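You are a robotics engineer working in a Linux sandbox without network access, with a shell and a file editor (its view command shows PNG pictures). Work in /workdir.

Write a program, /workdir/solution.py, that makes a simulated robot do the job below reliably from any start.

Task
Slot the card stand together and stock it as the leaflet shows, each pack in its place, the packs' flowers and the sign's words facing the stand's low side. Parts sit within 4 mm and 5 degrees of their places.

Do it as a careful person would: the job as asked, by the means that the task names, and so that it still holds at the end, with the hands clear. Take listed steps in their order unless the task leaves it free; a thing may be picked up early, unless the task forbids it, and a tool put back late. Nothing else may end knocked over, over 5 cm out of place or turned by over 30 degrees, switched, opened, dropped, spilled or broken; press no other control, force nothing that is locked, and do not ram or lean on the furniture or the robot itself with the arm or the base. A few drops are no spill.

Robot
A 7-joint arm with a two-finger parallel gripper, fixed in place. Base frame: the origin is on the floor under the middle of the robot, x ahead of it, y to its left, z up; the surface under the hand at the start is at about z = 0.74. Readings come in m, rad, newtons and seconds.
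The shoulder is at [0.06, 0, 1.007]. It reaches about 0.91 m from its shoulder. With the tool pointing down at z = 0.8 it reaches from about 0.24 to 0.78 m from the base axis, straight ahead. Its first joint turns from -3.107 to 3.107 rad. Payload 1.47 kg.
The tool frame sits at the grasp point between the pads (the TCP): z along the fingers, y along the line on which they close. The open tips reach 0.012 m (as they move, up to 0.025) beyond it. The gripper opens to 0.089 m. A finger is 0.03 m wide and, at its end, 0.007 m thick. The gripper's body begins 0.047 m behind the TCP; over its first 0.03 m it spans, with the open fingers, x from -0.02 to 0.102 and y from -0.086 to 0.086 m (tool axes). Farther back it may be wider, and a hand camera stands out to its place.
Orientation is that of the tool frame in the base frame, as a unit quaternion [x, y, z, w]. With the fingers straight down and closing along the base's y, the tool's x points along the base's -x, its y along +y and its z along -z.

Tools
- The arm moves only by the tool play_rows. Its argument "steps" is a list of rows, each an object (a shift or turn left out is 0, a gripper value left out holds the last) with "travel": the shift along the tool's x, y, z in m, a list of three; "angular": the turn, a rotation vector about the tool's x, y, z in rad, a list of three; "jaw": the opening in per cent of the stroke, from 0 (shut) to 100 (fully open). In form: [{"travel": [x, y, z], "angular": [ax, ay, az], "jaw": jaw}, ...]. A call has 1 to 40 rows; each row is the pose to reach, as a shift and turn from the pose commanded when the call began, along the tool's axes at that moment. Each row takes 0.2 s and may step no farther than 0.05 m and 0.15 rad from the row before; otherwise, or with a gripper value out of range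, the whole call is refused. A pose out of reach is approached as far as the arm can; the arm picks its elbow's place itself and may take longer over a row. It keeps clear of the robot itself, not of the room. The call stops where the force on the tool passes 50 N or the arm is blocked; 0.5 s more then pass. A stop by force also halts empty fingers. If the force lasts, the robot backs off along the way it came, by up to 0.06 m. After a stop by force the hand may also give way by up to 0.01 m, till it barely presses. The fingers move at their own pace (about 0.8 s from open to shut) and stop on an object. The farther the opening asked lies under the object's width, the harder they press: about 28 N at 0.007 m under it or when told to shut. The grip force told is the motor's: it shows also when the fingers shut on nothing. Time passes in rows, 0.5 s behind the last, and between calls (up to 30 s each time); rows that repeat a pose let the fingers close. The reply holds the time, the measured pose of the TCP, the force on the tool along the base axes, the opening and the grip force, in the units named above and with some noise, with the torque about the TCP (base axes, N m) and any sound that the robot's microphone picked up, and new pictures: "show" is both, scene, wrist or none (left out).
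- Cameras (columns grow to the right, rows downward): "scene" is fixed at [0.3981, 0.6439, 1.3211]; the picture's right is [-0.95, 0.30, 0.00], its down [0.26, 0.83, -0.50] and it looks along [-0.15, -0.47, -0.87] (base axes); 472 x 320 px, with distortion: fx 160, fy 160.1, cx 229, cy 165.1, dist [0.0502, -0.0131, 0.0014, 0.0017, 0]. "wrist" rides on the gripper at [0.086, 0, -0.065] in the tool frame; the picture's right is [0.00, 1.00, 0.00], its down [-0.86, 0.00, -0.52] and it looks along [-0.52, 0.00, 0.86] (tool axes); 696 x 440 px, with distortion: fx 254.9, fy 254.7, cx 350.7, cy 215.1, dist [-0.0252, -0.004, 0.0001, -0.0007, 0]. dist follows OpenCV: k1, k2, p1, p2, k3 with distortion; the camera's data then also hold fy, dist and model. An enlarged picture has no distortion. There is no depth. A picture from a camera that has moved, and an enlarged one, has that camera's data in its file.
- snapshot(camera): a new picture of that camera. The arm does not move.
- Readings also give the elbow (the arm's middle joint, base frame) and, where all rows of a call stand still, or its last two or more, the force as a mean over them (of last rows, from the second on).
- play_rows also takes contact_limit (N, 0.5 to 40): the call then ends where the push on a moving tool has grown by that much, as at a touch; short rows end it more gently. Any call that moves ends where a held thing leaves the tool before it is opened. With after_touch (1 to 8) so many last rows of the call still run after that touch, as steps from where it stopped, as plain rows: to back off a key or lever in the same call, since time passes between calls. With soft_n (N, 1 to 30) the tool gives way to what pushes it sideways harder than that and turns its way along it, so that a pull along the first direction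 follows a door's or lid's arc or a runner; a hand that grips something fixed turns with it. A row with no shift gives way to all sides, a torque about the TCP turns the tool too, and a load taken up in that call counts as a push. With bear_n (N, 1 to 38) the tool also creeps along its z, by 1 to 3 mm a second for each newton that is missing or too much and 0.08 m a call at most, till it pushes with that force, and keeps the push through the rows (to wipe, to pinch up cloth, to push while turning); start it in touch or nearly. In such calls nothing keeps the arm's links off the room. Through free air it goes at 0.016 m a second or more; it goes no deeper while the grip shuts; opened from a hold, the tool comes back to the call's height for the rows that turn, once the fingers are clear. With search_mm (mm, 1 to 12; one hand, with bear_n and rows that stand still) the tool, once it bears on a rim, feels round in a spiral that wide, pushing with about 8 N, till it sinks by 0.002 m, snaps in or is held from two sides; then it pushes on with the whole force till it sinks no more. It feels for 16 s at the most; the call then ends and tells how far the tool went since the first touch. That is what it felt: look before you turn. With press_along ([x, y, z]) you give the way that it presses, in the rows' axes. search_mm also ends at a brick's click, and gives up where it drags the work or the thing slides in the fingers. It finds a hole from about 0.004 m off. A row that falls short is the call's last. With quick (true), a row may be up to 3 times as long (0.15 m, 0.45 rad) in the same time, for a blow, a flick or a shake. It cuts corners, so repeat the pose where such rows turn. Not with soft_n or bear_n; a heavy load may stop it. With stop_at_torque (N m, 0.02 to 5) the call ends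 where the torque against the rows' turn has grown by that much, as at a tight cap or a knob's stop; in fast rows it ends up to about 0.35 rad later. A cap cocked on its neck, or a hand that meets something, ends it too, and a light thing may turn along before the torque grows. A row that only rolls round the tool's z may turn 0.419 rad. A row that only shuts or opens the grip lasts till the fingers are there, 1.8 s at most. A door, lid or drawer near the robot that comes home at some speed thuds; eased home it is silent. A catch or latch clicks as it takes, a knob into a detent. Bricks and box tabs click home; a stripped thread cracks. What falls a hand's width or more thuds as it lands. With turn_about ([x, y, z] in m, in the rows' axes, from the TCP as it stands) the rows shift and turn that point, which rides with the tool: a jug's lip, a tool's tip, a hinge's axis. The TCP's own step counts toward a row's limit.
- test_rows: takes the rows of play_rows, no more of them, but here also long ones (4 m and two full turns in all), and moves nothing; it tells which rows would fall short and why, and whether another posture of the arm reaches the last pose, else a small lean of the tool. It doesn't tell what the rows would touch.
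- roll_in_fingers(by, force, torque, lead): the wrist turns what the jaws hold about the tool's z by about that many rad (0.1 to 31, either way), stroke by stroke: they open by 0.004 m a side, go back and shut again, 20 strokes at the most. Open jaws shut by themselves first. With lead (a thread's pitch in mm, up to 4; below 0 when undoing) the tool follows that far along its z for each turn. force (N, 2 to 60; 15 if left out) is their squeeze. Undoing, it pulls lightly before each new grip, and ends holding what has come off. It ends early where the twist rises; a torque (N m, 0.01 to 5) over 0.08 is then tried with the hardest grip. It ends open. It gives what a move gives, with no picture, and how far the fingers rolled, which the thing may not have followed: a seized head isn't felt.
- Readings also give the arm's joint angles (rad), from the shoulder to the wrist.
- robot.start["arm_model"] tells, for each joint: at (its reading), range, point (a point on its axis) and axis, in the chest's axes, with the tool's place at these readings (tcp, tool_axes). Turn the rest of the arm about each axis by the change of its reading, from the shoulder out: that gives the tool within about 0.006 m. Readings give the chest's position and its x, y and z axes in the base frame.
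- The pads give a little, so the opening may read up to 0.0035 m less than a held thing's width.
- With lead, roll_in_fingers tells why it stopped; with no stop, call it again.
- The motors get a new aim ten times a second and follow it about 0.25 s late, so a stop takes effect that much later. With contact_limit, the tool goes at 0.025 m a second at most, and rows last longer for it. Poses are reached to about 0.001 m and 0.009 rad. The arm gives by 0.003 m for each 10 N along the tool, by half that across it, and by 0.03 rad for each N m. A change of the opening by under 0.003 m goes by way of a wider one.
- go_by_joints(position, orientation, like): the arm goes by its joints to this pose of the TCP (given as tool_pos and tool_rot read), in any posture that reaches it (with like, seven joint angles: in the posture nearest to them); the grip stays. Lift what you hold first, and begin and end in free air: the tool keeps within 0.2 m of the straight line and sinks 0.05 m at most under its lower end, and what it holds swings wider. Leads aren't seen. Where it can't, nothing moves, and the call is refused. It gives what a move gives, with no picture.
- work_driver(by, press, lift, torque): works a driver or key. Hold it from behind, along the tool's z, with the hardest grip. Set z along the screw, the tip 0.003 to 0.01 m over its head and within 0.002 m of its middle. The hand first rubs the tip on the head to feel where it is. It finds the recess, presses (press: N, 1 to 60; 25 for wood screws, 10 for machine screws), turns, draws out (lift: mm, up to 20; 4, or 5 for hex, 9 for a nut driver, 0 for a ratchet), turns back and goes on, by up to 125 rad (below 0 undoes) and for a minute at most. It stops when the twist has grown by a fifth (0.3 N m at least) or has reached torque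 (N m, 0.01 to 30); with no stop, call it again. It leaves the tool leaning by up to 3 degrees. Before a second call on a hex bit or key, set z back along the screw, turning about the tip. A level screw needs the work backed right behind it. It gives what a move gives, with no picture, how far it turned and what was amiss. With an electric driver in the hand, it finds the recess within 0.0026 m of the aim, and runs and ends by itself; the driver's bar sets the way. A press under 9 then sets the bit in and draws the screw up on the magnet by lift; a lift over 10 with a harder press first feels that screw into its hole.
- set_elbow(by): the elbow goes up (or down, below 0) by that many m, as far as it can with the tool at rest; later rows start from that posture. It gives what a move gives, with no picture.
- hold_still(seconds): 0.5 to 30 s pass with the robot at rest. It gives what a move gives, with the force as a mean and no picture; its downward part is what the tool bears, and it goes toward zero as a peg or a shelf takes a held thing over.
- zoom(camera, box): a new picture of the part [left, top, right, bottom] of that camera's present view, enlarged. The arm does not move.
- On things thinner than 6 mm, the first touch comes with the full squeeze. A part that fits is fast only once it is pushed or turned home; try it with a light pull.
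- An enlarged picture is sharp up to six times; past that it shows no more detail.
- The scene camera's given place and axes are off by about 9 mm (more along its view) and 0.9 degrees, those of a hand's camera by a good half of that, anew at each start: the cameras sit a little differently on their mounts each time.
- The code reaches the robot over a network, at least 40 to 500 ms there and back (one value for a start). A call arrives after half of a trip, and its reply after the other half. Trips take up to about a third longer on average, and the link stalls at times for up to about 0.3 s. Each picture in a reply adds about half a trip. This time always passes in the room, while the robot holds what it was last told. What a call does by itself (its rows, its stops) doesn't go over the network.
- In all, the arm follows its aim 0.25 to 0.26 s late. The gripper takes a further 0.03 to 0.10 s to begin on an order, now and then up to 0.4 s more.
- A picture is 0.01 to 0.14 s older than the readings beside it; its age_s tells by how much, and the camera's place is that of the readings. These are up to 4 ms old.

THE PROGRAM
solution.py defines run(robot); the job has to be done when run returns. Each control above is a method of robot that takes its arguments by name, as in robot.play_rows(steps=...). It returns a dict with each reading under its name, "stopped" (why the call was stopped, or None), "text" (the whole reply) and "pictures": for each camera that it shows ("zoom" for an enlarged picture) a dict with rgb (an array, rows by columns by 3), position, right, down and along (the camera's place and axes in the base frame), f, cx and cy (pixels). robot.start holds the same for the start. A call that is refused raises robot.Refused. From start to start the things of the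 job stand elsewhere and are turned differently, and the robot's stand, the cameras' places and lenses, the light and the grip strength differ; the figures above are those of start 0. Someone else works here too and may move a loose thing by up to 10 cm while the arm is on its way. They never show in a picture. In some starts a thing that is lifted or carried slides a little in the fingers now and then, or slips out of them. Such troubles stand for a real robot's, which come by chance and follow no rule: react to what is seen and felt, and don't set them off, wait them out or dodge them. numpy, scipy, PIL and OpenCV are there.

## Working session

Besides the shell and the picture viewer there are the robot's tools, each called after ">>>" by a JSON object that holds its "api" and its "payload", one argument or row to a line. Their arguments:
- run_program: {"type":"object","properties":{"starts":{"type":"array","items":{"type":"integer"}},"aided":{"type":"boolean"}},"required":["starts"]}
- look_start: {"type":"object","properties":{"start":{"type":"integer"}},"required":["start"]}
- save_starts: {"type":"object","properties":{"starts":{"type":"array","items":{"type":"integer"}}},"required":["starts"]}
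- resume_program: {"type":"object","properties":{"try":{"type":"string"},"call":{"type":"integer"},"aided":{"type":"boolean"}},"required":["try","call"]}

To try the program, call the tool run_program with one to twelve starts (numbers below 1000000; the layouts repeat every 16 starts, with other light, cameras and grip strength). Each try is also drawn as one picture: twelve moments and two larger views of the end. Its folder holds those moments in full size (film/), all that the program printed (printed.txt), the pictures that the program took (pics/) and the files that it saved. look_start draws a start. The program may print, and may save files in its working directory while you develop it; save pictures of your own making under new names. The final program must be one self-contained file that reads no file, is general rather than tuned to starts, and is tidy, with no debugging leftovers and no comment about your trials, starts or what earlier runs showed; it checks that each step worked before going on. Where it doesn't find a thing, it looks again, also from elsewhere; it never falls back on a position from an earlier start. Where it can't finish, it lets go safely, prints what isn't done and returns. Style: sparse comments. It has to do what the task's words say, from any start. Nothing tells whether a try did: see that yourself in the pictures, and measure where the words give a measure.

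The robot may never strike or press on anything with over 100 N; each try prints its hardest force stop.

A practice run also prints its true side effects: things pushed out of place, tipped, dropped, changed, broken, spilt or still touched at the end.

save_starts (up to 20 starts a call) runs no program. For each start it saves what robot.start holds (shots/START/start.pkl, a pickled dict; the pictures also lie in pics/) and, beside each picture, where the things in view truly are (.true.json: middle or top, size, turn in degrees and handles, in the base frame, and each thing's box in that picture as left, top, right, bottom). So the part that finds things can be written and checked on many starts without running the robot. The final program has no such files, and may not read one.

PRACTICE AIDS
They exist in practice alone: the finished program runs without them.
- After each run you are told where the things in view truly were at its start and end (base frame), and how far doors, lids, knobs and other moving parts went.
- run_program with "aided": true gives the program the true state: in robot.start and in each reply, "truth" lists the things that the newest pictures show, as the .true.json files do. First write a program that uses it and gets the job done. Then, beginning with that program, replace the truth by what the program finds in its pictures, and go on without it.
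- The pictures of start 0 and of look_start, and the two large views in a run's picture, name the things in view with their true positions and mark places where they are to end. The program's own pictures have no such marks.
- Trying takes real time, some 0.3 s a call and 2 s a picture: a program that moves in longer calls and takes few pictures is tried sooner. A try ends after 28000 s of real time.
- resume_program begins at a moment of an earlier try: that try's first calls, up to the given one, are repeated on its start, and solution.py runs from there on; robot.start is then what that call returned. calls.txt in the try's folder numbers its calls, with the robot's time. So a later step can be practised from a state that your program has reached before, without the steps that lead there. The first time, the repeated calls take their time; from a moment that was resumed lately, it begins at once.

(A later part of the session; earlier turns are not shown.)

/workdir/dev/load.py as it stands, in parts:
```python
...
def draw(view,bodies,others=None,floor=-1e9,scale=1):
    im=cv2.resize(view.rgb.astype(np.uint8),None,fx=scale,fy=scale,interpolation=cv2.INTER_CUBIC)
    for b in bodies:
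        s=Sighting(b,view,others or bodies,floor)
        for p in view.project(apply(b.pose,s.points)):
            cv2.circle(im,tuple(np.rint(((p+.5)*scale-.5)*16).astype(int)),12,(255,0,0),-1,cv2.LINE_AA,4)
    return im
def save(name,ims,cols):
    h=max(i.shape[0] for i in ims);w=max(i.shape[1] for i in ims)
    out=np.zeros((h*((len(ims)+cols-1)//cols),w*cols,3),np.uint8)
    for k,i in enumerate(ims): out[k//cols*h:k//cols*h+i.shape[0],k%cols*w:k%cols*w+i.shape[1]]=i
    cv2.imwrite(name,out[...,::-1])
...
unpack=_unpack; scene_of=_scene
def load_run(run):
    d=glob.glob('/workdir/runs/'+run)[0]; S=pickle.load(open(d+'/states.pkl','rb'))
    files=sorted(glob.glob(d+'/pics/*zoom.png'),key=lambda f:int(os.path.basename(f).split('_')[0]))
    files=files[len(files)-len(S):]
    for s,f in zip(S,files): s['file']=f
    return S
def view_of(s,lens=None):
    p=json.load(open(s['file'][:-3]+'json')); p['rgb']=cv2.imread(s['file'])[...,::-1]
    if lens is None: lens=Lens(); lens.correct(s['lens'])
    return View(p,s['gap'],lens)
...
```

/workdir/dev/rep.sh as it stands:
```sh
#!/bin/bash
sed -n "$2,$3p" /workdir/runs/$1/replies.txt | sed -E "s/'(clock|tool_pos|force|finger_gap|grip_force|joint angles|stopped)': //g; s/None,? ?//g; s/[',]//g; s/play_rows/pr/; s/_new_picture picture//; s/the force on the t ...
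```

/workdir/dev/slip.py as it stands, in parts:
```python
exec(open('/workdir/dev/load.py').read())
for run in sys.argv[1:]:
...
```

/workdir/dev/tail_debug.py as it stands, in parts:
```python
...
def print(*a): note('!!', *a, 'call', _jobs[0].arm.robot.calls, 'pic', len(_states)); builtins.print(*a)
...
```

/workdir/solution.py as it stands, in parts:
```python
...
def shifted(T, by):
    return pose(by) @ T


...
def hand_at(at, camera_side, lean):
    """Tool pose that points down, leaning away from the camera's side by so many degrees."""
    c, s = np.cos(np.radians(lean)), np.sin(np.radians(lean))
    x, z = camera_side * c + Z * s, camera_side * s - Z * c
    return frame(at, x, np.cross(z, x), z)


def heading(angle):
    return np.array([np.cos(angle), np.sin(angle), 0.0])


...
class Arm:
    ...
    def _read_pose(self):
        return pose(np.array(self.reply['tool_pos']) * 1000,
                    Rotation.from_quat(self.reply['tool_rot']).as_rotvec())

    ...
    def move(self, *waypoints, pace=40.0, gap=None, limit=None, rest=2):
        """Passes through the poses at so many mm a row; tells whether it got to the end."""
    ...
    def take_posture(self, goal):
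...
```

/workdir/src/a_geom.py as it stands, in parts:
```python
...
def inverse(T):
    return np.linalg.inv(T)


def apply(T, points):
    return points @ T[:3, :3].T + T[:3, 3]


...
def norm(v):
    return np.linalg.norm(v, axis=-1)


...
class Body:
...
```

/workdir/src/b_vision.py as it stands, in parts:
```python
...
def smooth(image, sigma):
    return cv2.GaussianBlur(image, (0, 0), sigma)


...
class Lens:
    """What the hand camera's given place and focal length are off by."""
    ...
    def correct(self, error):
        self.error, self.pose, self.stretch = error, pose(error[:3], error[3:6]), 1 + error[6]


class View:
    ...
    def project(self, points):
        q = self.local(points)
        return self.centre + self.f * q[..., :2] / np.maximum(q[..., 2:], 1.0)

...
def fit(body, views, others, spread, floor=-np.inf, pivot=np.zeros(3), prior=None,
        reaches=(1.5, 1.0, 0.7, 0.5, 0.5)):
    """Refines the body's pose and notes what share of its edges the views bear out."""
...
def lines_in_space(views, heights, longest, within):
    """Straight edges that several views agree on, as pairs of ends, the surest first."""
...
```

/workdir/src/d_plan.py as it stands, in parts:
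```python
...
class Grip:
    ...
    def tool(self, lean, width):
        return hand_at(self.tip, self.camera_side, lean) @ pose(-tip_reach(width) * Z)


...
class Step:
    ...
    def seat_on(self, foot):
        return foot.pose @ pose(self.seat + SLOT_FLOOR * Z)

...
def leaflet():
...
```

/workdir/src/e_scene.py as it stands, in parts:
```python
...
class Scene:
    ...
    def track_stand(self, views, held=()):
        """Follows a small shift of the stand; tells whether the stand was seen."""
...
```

```bash
cd /workdir && cat runs/017_start16/log.txt
```

```text
joints [-2.6  0.6  0.2][ 1.4 -3.9  2.6] fk[ 1.6 -0.6 -0.6] [  681   264    31  1660   445  1281 -1796]
A [-1.4  1.  -0.6][ 0.9 -3.  -1.6] fk[ 1.1 -1.  -0.3] [  948   262   223  1709   401  1047 -1382]
A0 [-1.5  1.1 -0.7][ 0.7 -3.  -1.5] fk[ 1.3 -1.1 -0.2] [  948   262   223  1709   401  1047 -1382]
A-1 [-1.7  0.9 -0.8][ 0.8 -2.6 -1.5] fk[ 0.7 -0.3 -0.3] [  948   264   225  1710   401  1044 -1382]
A [-1.8  1.  -0.6][ 0.7 -2.8 -1.5] fk[ 0.5 -0.8 -0.2] [  948   262   225  1709   400  1047 -1382]
B [-5.2  1.2  0. ][ 1.  -2.7 -1.5] fk[ 1.2 -0.7 -0.3] [  635   258    89  1670   431  1272 -1780]
A [-0.2 -0.1  0.1][ 0.6 -3.  -1.4] fk[ 1.2 -1.2 -0.8] [  958   260   208  1709   405  1052 -1388]
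B [ 5.4 -0.3  1.3][ 0.6 -2.4 -1.6] fk[ 1.1 -0.9 -0.7] [  634   283    73  1632   431  1292 -1791]
Aslow [-0.9  1.6  0.5][ 0.4 -2.6 -1.4] fk[ 2.4 -1.2 -0.2] [  909   267   265  1703   387  1047 -1374]
B [-0.9 -0.7  3.3][ 0.5 -2.9 -1.1] fk[ 1.2 -1.2 -0.1] [  658   262    52  1653   438  1290 -1789]
dn [-0.8  0.7  0. ][ 0.6 -2.6 -1.3] fk[ 1.6 -1.4 -0.2] [  656   286    61  1714   447  1210 -1820]
dn2 [-1.8  1.4 -0.3][ 0.6 -2.5 -1.6] fk[ 1.6 -0.8  0.1] [  656   311    70  1765   457  1136 -1848]
up [-0.8  2.3 -1. ][ 1.  -2.8 -1.7] fk[ 0.7 -0.8 -0.3] [  644   272    75  1653   433  1278 -1785]
dn [-1.   0.3  0.3][ 0.7 -2.4 -1.3] fk[ 0.8 -0.7 -1. ] [  641   286    80  1716   442  1208 -1815]
dn2 [-0.2  1.6 -0.1][ 0.9 -2.9 -1.4] fk[ 1.6 -1.2 -0.4] [  639   316    87  1759   450  1138 -1845]
up [-1.8 -0.8  0.8][ 0.9 -3.1 -1.6] fk[ 0.8 -0.6  0.4] [  625   260    93  1663   429  1278 -1784]
x [-2.2 -0.4  0.8][ 0.7 -2.8 -1.8] fk[ 1.1 -0.5 -0.3] [  625   265    93  1658   428  1279 -1784]
x [-2.2  0.3  0.5][ 1.  -2.8 -1.4] fk[ 1.1 -0.3 -0. ] [  625   269    93  1653   428  1279 -1784]
x [-1.8 -0.1  0.7][ 0.7 -2.7 -1.7] fk[ 1.4 -1.1  0.1] [  623   271    91  1649   428  1283 -1785]
x [-1.  -0.4 -0.5][ 0.5 -2.4 -1.3] fk[ 2.  -0.7  0.1] [  623   272    91  1651   428  1279 -1785]
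x [-1.2  0.2 -0.3][ 0.5 -2.5 -1.6] fk[ 0.7 -0.7 -0.4] [  625   269    93  1656   428  1278 -1785]
x [-0.2  0.3  0.8][ 0.8 -3.1 -1.5] fk[ 0.8 -0.7 -1.2] [  625   269    93  1655   428  1279 -1784]
```

```bash
cd /workdir && cat src/[a-c]_*.py > solution.py && cat >> solution.py <<'EOF'

np.set_printoptions(precision=1, suppress=True, linewidth=200)
def run(robot):
    arm = Arm(robot); f = open('log.txt', 'w')
    Arm._note_aim = lambda s, aim: setattr(s, 'aim', aim)
    res = lambda: (arm._read_pose() - arm.aim)[:3, 3]
    B = hand_at((412, 424, 1030), heading(2.36), 25)
    arm.take_posture(B)
    def series(name, steps, **how):
        R = [res()]
        for s in steps:
            ok = arm.move(shifted(arm.aim, s), **how); R.append(res())
        R = np.array(R); print(name, 'sd', R[1:].std(0) * 10, 'sd of change', np.diff(R, axis=0)[1:].std(0) * 10, 'y', R[:, 1], ok, file=f, flush=True)
    series('null', [0 * X] * 8)
    for d in (0.2, 0.5, 0.9, 2, 5, 15, 40):
        series('x%g' % d, [d * X, d * X, -d * X, -d * X] * 3)
    for d in (0.5, 0.9, 2, 5, 15):
        series('z%g' % d, [d * Z, d * Z, -d * Z, -d * Z] * 3)
    d = 15
    series('z15 fine', [d * Z, -d * Z] * 5, pace=0.45)
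    series('z15 guarded', [d * Z, -d * Z] * 6, pace=1.5, limit=9, rest=1)
    series('z15 no rest', [d * Z, -d * Z] * 6, pace=1.5, rest=0)
EOF
```

```text
(no output)
```

>>> {"api": "run_program", "payload": {
  "starts": [16],
  "aided": true
}}

```text
start 16: the program ran to its end; ended at 332 s after 187 calls; force stops 0; side effects: none; picture: runs/018_start16/film.png
truly, at the start (base frame, m): stepped side middle [0.571, 0.313, 0.819], turned 45.0 degrees; stepped side middle [0.603, 0.281, 0.819], turned -135.0 degrees; low panel middle [0.226, 0.58, 0.782], turned -45.0 degrees; tall panel middle [0.252, 0.606, 0.797], turned -45.0 degrees; tall panel middle [0.279, 0.632, 0.797], turned -45.0 degrees; tall panel middle [0.305, 0.658, 0.797], turned -45.0 degrees; stand shelf middle [0.189, 0.542, 0.761], turned -44.0 degrees; divider middle [0.429, 0.174, 0.782], turned 45.0 degrees; stand shelf middle [0.156, 0.51, 0.761], turned -47.0 degrees; divider middle [0.46, 0.142, 0.782], turned 45.0 degrees; stand shelf middle [0.124, 0.477, 0.761], turned -44.0 degrees; divider middle [0.492, 0.11, 0.782], turned 45.0 degrees; pink card pack middle [0.721, 0.159, 0.804], turned -45.0 degrees; green card pack middle [0.692, 0.265, 0.804], turned -45.0 degrees; yellow card pack middle [0.682, 0.12, 0.804], turned -45.0 degrees; blue card pack middle [0.759, 0.198, 0.804], turned -45.0 degrees
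truly, at the end (base frame, m): stepped side middle [0.571, 0.313, 0.819], turned 45.0 degrees; stepped side middle [0.603, 0.281, 0.819], turned -135.0 degrees; low panel middle [0.226, 0.58, 0.782], turned -45.0 degrees; tall panel middle [0.252, 0.606, 0.797], turned -45.0 degrees; tall panel middle [0.279, 0.632, 0.797], turned -45.0 degrees; tall panel middle [0.305, 0.658, 0.797], turned -45.0 degrees; stand shelf middle [0.189, 0.542, 0.761], turned -44.0 degrees; divider middle [0.429, 0.174, 0.782], turned 45.0 degrees; stand shelf middle [0.156, 0.51, 0.761], turned -47.0 degrees; divider middle [0.46, 0.142, 0.782], turned 45.0 degrees; stand shelf middle [0.124, 0.477, 0.761], turned -44.0 degrees; divider middle [0.492, 0.11, 0.782], turned 45.0 degrees; pink card pack middle [0.721, 0.159, 0.804], turned -45.0 degrees; green card pack middle [0.692, 0.265, 0.804], turned -45.0 degrees; blue card pack middle [0.759, 0.198, 0.804], turned -45.0 degrees; purple card pack middle [0.614, 0.187, 0.804], turned -45.0 degrees
```

```bash
cd /workdir && cat runs/018_start16/log.txt
```

```text
null sd [0.7 0.3 0.3] sd of change [0.7 0.3 0.3] y [0.8 0.1 0.2 0.2 0.2 0.2 0.2 0.2 0.2] True
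x0.2 sd [6.3 3.7 5.4] sd of change [6.8 4.8 4.6] y [ 0.2  0.2  0.1 -0.6 -0.6 -0.6 -0.6  0.4 -0.2 -0.2 -0.2 -0.4  0.4] True
x0.5 sd [4.9 2.1 3.2] sd of change [6.1 1.5 4.1] y [ 0.4 -0.5  0.   0.1  0.1  0.3  0.3  0.3  0.2  0.2  0.2  0.2  0.3] True
x0.9 sd [4.7 2.9 3.3] sd of change [6.  5.  5.4] y [ 0.3 -0.1 -0.1 -0.5  0.1 -0.3 -0.1  0.1  0.1 -0.8  0.1  0.2 -0.4] True
x2 sd [6.3 4.1 3.1] sd of change [6.  5.7 3.3] y [-0.4 -0.4  0.7  1.2  0.  -0.1  0.1  0.5  0.   0.1  0.2  0.6  0.3] True
x5 sd [3.5 3.7 4.5] sd of change [5.  5.1 5.2] y [ 0.3 -0.1 -0.6 -0.1 -0.6 -0.2 -0.8 -0.4 -1.1 -0.9 -1.3 -0.5 -0.9] True
x15 sd [7.4 7.6 6.9] sd of change [10.1  8.9 10.4] y [-0.9 -1.1  0.3 -0.5  0.8  0.   0.3 -0.3 -0.2 -0.2  1.   1.9  0.7] True
x40 sd [ 6.9 10.8  7.1] sd of change [ 8.3 15.   7.6] y [ 0.7  2.2  0.8 -0.9  0.1  2.9  0.   0.7  1.   0.6 -0.8 -0.2 -0.1] True
z0.5 sd [5.3 8.5 3.9] sd of change [4.8 3.6 6.2] y [-0.1 -1.1 -1.1 -0.6 -0.5 -0.5 -0.5  0.3  0.6  1.2  1.2  1.2  0.6] True
z0.9 sd [2.4 4.5 3.2] sd of change [4.4 6.9 5.1] y [ 0.6  0.6 -0.3  0.6  1.  -0.3  0.7 -0.2 -0.3 -0.1 -0.1 -0.1 -0.1] True
z2 sd [3.1 3.9 6.2] sd of change [4.6 6.  6.1] y [-0.1  0.1  0.3  0.2 -1.2 -0.3  0.2 -0.6 -0.2 -0.2 -0.2  0.  -0.1] True
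z5 sd [7.  3.8 6.7] sd of change [7.3 4.1 5.8] y [-0.1  0.   0.4  0.4  0.4  0.1  0.   0.   0.4  1.   1.3  0.3  0.4] True
z15 sd [10.9  8.1  5. ] sd of change [9.  6.4 5.9] y [ 0.4 -0.7 -1.4 -1.3 -0.8 -0.2 -0.7  0.3 -0.6 -0.3  0.7  0.6  1.4] True
z15 fine sd [3.6 3.8 5.2] sd of change [5.9 4.2 5. ] y [ 1.4  0.2  0.6  0.3  0.4  0.1 -0.7 -0.2  0.4  0.5  0.6] True
z15 guarded sd [4.4 5.2 4.8] sd of change [6.9 7.1 6.4] y [ 0.6 -0.6 -0.2 -0.4 -0.3  1.4  0.1  0.5  0.3 -0.4 -0.3 -0.1  0.3] True
z15 no rest sd [4.8 8.  5.5] sd of change [ 6.6 12.   8.4] y [ 0.3 -0.5 -0.2 -0.2 -1.3  1.   0.3 -0.7  0.5 -0.1  1.2  0.5 -1.5] True
```

```bash
cd /workdir && grep -A1 -E "spot" runs/015_start*/log.txt | grep -v '^--' | sed 's/runs.015_//; s/.log.txt//' | cut -c1-100 | paste - - | sed -E 's/ +/ /g'; tail -32 runs/015_start6/log.txt | head -16 | cut -c1-100; grep review runs/015_start16/log.txt | grep -E "divider|shelf"; grep -n "way\|Step(" /tmp/src_old/d_plan.py | tail -8
cat > dev/pics.py <<'EOF'
exec(open('/workdir/dev/load.py').read())
S=load_run(sys.argv[1])
if len(sys.argv)<=4:
    print(*['%d:%s:%s'%(i,'/'.join(s['who'][-3:]).replace('/glances/look_at','').replace('advance/',''),s['call']) for i,s in enumerate(S) if int(sys.argv[2])<=i<=int(sys.argv[3])]); sys.exit()
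cols,scale,mark=int(sys.argv[2]),float(sys.argv[3]),int(sys.argv[4]); ims=[]
for i in map(int,sys.argv[5:]):
    s=S[i]; v=view_of(s); B=O=[]
    if mark:
        sc=scene_of(s); B=sc.things; O=sc.bodies
        if s['held']: h=unpack(s['held']); h.pose=v.tool@s['in_hand']; B=B+[h]; O=O+[h]
    ims.append(draw(v,B,O,scale=scale))
save('/tmp/m.png',ims,cols)
EOF
python3 dev/pics.py 015_start16 2 1 1 115 189
```

```text
start0: spot [-61.23 145.62 -1.5 ] [ 0. 0. -0.25]	start0- set [ 1.01 -0.41 0.04] [-0.12 0.05 -0. ] [0.6, 0.0, 5.0]
start16: spot [-114.6 -3.44 -1.5 ] [ 0. 0. -0.23]	start16- TRUE SLIP stand shelf [ 0.21 0.68 -2.88] 0
start16: spot [-114.88 10.3 -1.5 ] [ 0. 0. -0.27]	start16- set [2.8 1.59 4.02] [ 0.13 -0.27 -0.24] [-0.1, -0.9, 0.3]
start16: spot [ -45.31 -143.72 -1.5 ] [ 0. 0. -0.25]	start16- set [0.1 0.33 4.58] [-0.02 -0.08 0.19] [-0.3, -0.6, 0.2]
start16: spot [ -1.92 150.36 -1.5 ] [ 0. 0. 89.61]	start16- TRUE SLIP yellow card pack [-0.06 0.63 -5.12] 2
start16: spot [ -59.59 -185.59 -1.5 ] [ 0. 0. -0.29]	start16- TRUE SLIP blue card pack [ 0.22 1.05 -1.82] 1
start16: spot [ 67.82 149.91 -1.5 ] [ -0. -0. -90.27]	start16- in hand 0.86 [-0.85 5.82 -6.17] [2.61 0.2 0.39]
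start4: spot [-29.29 152.38 -1.5 ] [0. 0. 0.]	start4- set [-0.48 0.07 -0.12] [ 0.11 0.09 -0.16] [0.1, 0.8, 0.2]
start4: spot [-29.58 152.36 -1.5 ] [ 0. 0. -0.06]	start4- set [ 0.04 0.22 -0.14] [0.15 0.12 0.21] [-0.5, 0.3, 1.7]
start4: spot [-29.43 152.25 -1.5 ] [ 0. 0. -0.04]	start4- set [ 0.36 -0.44 0.42] [0.11 0.06 0.12] [0.2, -0.1, 0.7]
start4: spot [-29.57 152.47 -1.5 ] [ 0. 0. -0.02]	start4- set [-0.63 0.69 -0.03] [0.24 0.15 0.24] [-0.2, 0.8, 1.2]
start6: spot [96.55 10.63 -1.5 ] [0. 0. 0.05]	start6- set [0.81 0.53 0.91] [ 0.17 -0.29 0.04] [-1.4, -1.5, 5.7]
start6: spot [96.46 11.02 -1.5 ] [0. 0. 0.03]	start6- set [ 0.75 -0.78 0.6 ] [ 0.34 -0.32 0. ] [1.1, -1.4, 3.3]
start6: spot [96.35 10.82 -1.5 ] [0. 0. 0.05]	start6- set [-0.35 0.29 0.96] [0.12 0.16 0.02] [0.4, -0.7, 0.8]
start6: spot [96.11 10.78 -1.5 ] [0. 0. 0.03]	start6- set [0.24 0.02 1.14] [ 0.22 -0.04 -0. ] [0.7, -0.4, 4.5]
start6: spot [96.21 10.98 -1.5 ] [0. 0. 0.04]	start6- set [ 1.17 -0.67 0.68] [ 0.06 -0.19 -0.03] [-0.5, -1.0, 3.7]
start6: spot [96.37 11.1 -1.5 ] [0. 0. 0.05]	start6- set [ 0.95 -0.49 1.1 ] [0.07 0.13 0.02] [-0.9, -1.2, 4.0]
  foot 0.96 [ 0.33 -0.39 -0.13] [ 0.   -0.    0.01]
!! front tall panel: it met something on its way in call 304 pic 105
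  foot 0.96 [-0.21  0.19 -0.45] [ 0.   -0.   -0.03]
  spot [96.37 11.1  -1.5 ] [0.   0.   0.05]
  set [ 0.95 -0.49  1.1 ] [0.07 0.13 0.02] [-0.9, -1.2, 4.0]
  foot 0.91 [ 0.16 -0.05  0.03] [-0.   -0.    0.08]
  seen 0.64 [110.13  11.02 -23.12] [ 0.38 -0.97  0.12]
  foot 0.67 [0.02 0.07 0.49] [0.02 0.02 0.03]
  seen 0.6 [109.82  10.95 -22.44] [ 0.5  -1.14  0.23]
  foot 0.61 [0.04 0.23 0.62] [0.02 0.02 0.04]
  seen 0.52 [108.92   9.78 -20.78] [ 0.56 -1.71 -0.05]
  foot 0.77 [-0.23  0.12  0.36] [-0.    0.02  0.07]
  seen 0.46 [109.16   9.31 -21.33] [ 0.36 -1.73 -0.08]
  stray 0.76 [248.59  79.09  73.19] [-172.01    6.21   50.  ]
  stray 0.73 [192.92 -18.59  -3.31] [ 49.79  -1.57 169.22]
  seen 0.74 [260.92  78.91  52.57] [-171.85    5.71   49.51]
review shelf 0.75 [ 0.34  0.24 -0.05] [ 0.2  -0.49 -0.15] 
review shelf 0.71 [ 0.38 -0.31  0.27] [ 0.03 -0.73 -0.18] 
review shelf 0.78 [-0.24  0.26  0.33] [ 0.16 -0.14 -0.04] 
review divider 0.77 [ 0.03  0.1  -0.6 ] [-0.02  0.22 -1.18] 
review divider 0.0 [ 0. -0.  0.] [ 0.  0. -0.] 
review divider 0.72 [ 0.11 -0.62 -0.8 ] [-0.07 -0.95  0.12] 
review shelf 0.85 [ 0.35  0.42 -0.16] [ 0.05 -0.27  0.07] 
review shelf 0.83 [ 0.14 -0.18 -0.1 ] [ 0.07  0.55 -0.03] 
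review shelf 0.87 [-0.55  0.27  0.48] [0.01 2.01 0.16] 
review divider 0.79 [-0.61 -0.15 -0.52] [-0.25  1.11 -0.98] 
review divider 0.0 [ 0. -0.  0.] [ 0.  0. -0.] 
review divider 0.0 [0. 0. 0.] [ 0.  0. -0.] 
54:    steps = [Step(f'{name} side', SIDE, (0, y, 0), [(0, 0, 21)])
57:    steps += [Step(f'{name} shelf', SHELF, (x, 0, z), [(0, 0, 38)]) for name, _, x, z in tiers]
59:        way = [(2, 0, 28), (0, 0, 20)] if name == 'back' else [(-2.5, 0, 57), (0, 0, 50)]
60:        steps.append(Step(f'{name} tall panel', TALL_PANEL, (x + 13, 0, z - 23.3), way))
61:    steps.append(Step('low panel', LOW_PANEL, (-39, 0, 18.7), [(-2, 0, 28), (0, 0, 20)], drop=10, bow=2.5))
62:    steps += [Step(f'{name} divider', DIVIDER, (x, 0, z), [(-2, 0, 50), (0, 0, 36), (0, 0, 14)])
65:        steps += [Step(f'{colour} pack', PACK, (x, 41.75 * side, z + 9),
68:    return steps + [Step('sign', SIGN, (-69, 0, 0), [(0, 0, 21)], drop=10, bow=3.5)]
```

View /tmp/m.png

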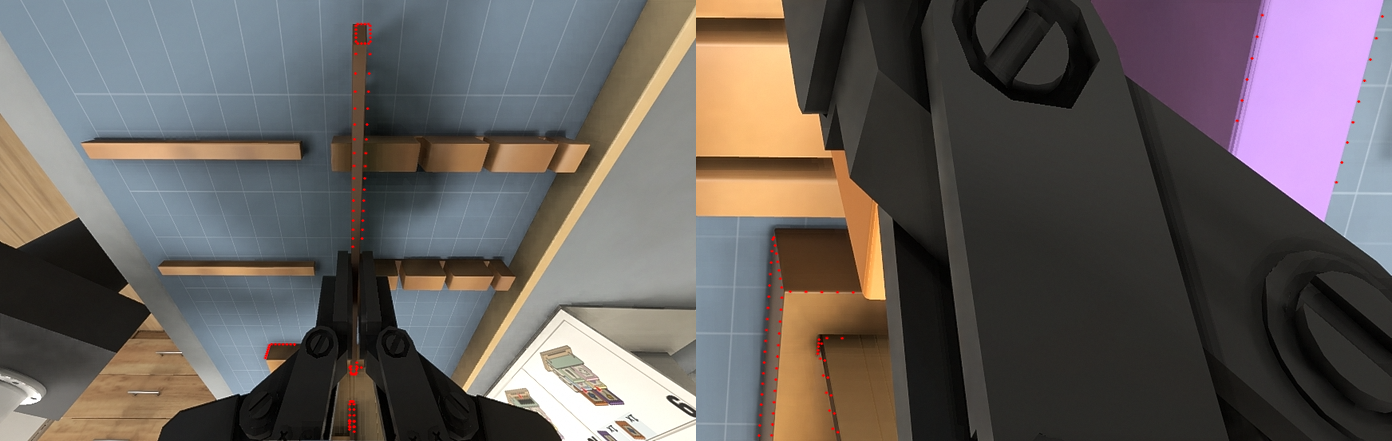

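```bash
cd /workdir && python3 dev/pics.py 015_start6 104 140; dev/rep.sh 015_start6 307 315 130; python3 dev/pics.py 015_start6 3 0.66 0 106 107 110 111 112 113; tail -16 runs/015_start6/log.txt | cut -c1-100
```

```text
104:insert/align:302 105:_new_complete/complete/recover:306 106:inspect:315 107:inspect:319 108:inspect:321 109:inspect:325 110:rounds_of_views:329 111:rounds_of_views:331 112:rounds_of_views:335 113:rounds_of_views:339 114:rounds_of_views:343 115:inspect:345 116:inspect:349 117:inspect:353 118:_new_complete/complete/recover:355 119:complete/recover/look_at:360 120:complete/recover/look_at:362 121:complete/recover/look_at:364 122:inspect:366 123:inspect:370 124:inspect:374 125:inspect:378
307 pr [set_down travel] 10 {571.0 [0.4822 0.5123 0.9927] [0.1 0.6 -0.5] 0.0042 25.5 [0.531 0.756 0.377 0.986 0.176 1.422 -1.574] 
308 pr [recover set_down] 1 {571.8 [0.4828 0.5126 0.9904] [-0.8 0.2 -0.4] 0.0042 25.7 [0.532 0.759 0.377 0.986 0.175 1.419 -1.576]
309 pr [recover set_down] 40 {580.4 [0.4844 0.5115 0.891] [0.6 -0.1 -0.2] 0.0042 25.8 [0.504 0.794 0.377 1.213 0.176 1.175 -1.653]
310 pr [recover set_down] 21 {585.1 [0.4848 0.5125 0.8452] [-0.9 -1.2 4.0] 0.0042 25.6 [0.504 0.848 0.377 1.257 0.171 1.086 -1.681
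311 pr [set_down release set_gap] 2 {586.5 [0.4846 0.5124 0.8451] [-0.3 0.3 -0.1] 0.0081 0.2 [0.504 0.848 0.377 1.258 0.171 1.084 
312 pr [set_down release set_gap] 2 {587.7 [0.4846 0.5124 0.8451] [-0.5 0.3 0.5] 0.0179 0.1 [0.504 0.848 0.377 1.258 0.171 1.084 -
313 pr [set_down release] 6 {589.4 [0.4845 0.5112 0.8781] [0.5 -0.3 0.4] 0.0179 0.0 [0.497 0.806 0.386 1.234 0.171 1.145 -1.66] } 
314 pr [look_at travel] 9 {591.9 [0.4518 0.3842 0.9298] [-0.8 0.8 -0.4] 0.0887 0.0 [0.379 0.351 0.387 1.724 0.038 1.134 -1.861] } 
315 zoom [glances look_at ] 0 {} []
  seen 0.68 [260.99  78.87  52.48] [-171.91    5.83   49.48]
  seen 0.68 [261.1   78.83  52.33] [-171.84    5.79   49.68]
orient tall panel [0.691, 0.687, 0.771, 0.771]
hues []
!! front tall panel: the hand cannot get hold of it call 353 pic 118
  foot 0.51 [-0.47 -0.33 -0.  ] [ 0.   -0.   -0.02]
  foot 0.75 [0.06 0.09 0.23] [-0.01  0.    0.15]
  seen 0.76 [211.88  81.81 -24.43] [ 1.39 32.36 -3.35]
  seen 0.75 [212.06  81.8  -24.57] [ 1.26 32.2  -3.51]
  seen 0.75 [212.19  81.67 -24.56] [ 1.21 32.12 -3.56]
  seen 0.77 [212.6   81.55 -24.74] [ 1.1  31.8  -3.58]
orient tall panel [0.782, 0.778, 0.709, 0.709]
hues []
!! front tall panel: the hand cannot get hold of it call 378 pic 126
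!! Stopped: the front tall panel could not be put in its place. call 378 pic 126
!! Not done: front tall panel, middle tall panel, back tall panel, low panel, front divider, middle 
```

View /tmp/m.png

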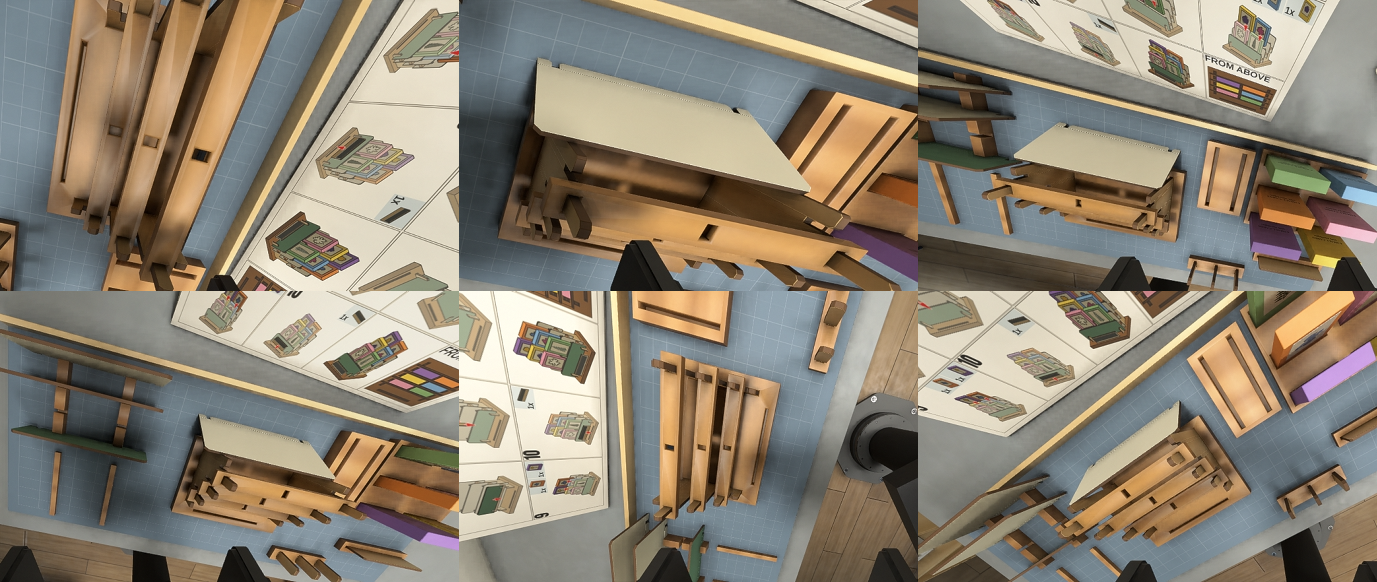

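```bash
cd /workdir && cat > /tmp/t3.py <<'EOF'
exec(open('/workdir/dev/load.py').read())
steps={s.name:s for s in leaflet()}; names=list(steps)
for r in ('015_start0','015_start16','015_start4'):
    S=load_run(r); out=[]
    for i,s in enumerate(S):
        if 'inspect' in s['who'] and S[i-1]['who'][-1]=='align':
            v=view_of(s); sc=scene_of(s); st=steps[s['step']]; note=lambda *a:0
            sc.track_stand([v]); b=sc.loose[-1]; b.pose=st.seat_on(sc.foot); c0=b.corners
            a=fit(b,[v],sc.bodies,(.7,.7,.3,.01,.01,.01)); d=norm(b.corners-c0).max()
            nx=steps[names[min(names.index(st.name)+1,18)]]; n=Body(nx.shape,nx.seat_on(sc.foot))
            out.append('%s %.2f d%.1f (%.2f)'%(st.shape.name[:3],a,d,fit(n,[v],sc.bodies,(.7,.7,.3,.01,.01,.01))))
    print(r,' | '.join(out))
S=load_run('015_start6'); sc=scene_of(S[110]); V=[view_of(s) for s in S[110:115]]
t=time.time(); L=lines_in_space(V,sc.level+np.arange(-11,230,3),300,lambda p:apply(inverse(sc.foot.pose),p)[:,0]>165)
P=apply(inverse(sc.foot.pose),np.array(L[:40]).reshape(-1,3)); print(time.time()-t,P[np.argsort(P[:,0])][::3,[0,2]].round().astype(int).tolist())
S=load_run('015_start16'); v=view_of(S[115]); cv2.imwrite('/tmp/m.png',cv2.resize(v.rgb[120:290,320:620,::-1].astype(np.uint8),None,fx=3,fy=3,interpolation=cv2.INTER_CUBIC))
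EOF
python3 /tmp/t3.py
```

```text
015_start0 sid 0.97 d1.0 (0.29) | sid 0.97 d1.0 (0.27) | she 0.95 d0.9 (0.12) | she 0.93 d0.7 (0.43) | she 0.96 d0.8 (0.50) | tal 0.97 d0.7 (0.14) | tal 0.94 d0.8 (0.63) | tal 0.97 d0.7 (0.60) | low 0.94 d0.5 (0.02) | div 0.93 d0.7 (0.55) | div 0.93 d0.4 (0.59) | div 0.94 d0.3 (0.38) | pac 0.96 d0.9 (0.39) | pac 0.95 d1.5 (0.24) | pac 0.90 d0.6 (0.25) | pac 0.91 d1.0 (0.16) | pac 0.86 d0.9 (0.45) | pac 0.86 d1.6 (0.27) | sig 0.91 d1.0 (0.96)
015_start16 sid 0.97 d0.7 (0.21) | sid 0.98 d0.9 (0.29) | she 0.95 d1.2 (0.23) | she 0.94 d0.6 (0.58) | she 0.89 d0.7 (0.44) | tal 0.97 d1.0 (0.37) | tal 0.91 d0.2 (0.31) | tal 0.98 d0.9 (0.87) | low 0.94 d0.6 (0.02) | div 0.94 d0.6 (0.58) | div 0.92 d0.4 (0.24) | div 0.91 d0.7 (0.31) | pac 0.88 d0.7 (0.33) | pac 0.84 d0.7 (0.18) | pac 0.96 d1.9 (0.40) | pac 0.94 d0.9 (0.25) | pac 0.93 d0.6 (0.38) | pac 0.95 d1.0 (0.67) | sig 0.93 d1.0 (0.93)
015_start4 sid 0.91 d0.7 (0.17) | sid 0.87 d0.6 (0.19) | she 0.90 d0.6 (0.07) | she 0.88 d0.7 (0.22) | she 0.86 d1.1 (0.21) | tal 0.95 d0.4 (0.48) | tal 0.70 d0.9 (0.41) | tal 0.91 d1.0 (0.14) | low 0.85 d0.9 (0.01) | div 0.79 d0.7 (0.45)
3.2312862873077393 [[118, 94], [121, 85], [137, 61], [146, 22], [148, 19], [156, 19], [181, -2], [185, 7], [188, -2], [190, -5], [193, 7], [195, 4], [196, -2], [197, 4], [198, -2], [200, -5], [203, 4], [203, 19], [204, 7], [206, -11], [206, -5], [232, 64], [237, 76], [237, 76], [238, 76], [242, 73], [243, 73]]
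```

View /workdir/d0/panelB_0.png

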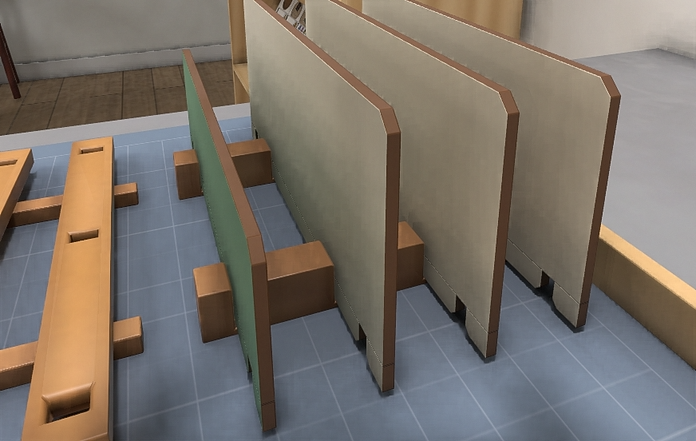

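```bash
cd /workdir && cat > /tmp/t4.py <<'EOF'
exec(open('/workdir/dev/load.py').read())
ims=[]
for r in ('015_start6','015_start4'):
    S=load_run(r); k=[i for i,s in enumerate(S) if s.get('fixtures')][0]; sc=scene_of(S[k]); lens=Lens(); lens.correct(S[k]['lens'])
    V=[view_of(s,lens) for s in S[:k]]+[view_of(s,lens) for s in S if s['who'][-1]=='pick'][:8]
    u,y=np.meshgrid(np.arange(-20,460,2.),np.arange(-400,400,2.))
    def warp(v,x0,a,sl=np.s_[:,:]):
        P=apply(sc.foot.pose,np.dstack([x0+u*np.cos(a),y,-11+u*np.sin(a)])[sl]); px=v.project(P).astype(np.float32)
        return cv2.remap(v.rgb,px,None,cv2.INTER_LINEAR),cv2.remap(v.free,px,None,cv2.INTER_NEAREST)
    best=[]
    for x0 in range(150,230,4):
        for a in range(20,75,3):
            W=[warp(v,x0,np.radians(a),np.s_[140:260,15:100]) for v in V]
            H=[(g.mean(2)-smooth(g.mean(2),4))*cv2.erode(m,np.ones((7,7))) for g,m in W if m.any()]
            best.append(((sum(H)**2).sum()/sum((h**2).sum() for h in H),x0,a))
    print(r,sorted(best)[-3:]); _,x0,a=max(best)
    W=[warp(v,x0,np.radians(a)) for v in V]; ims.append(np.rot90(sum(g*m[...,None] for g,m in W)/(sum(m.astype(int) for g,m in W)[...,None]+1e-3))[:,::-1].astype(np.uint8))
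save('/tmp/m.png',ims,2)
EOF
python3 /tmp/t4.py
```

```text
015_start6 [(6.123039, 182, 53), (6.1390486, 178, 44), (6.1434975, 178, 47)]
015_start4 [(4.149219, 194, 23), (4.15735, 190, 23), (4.1639323, 190, 20)]
```

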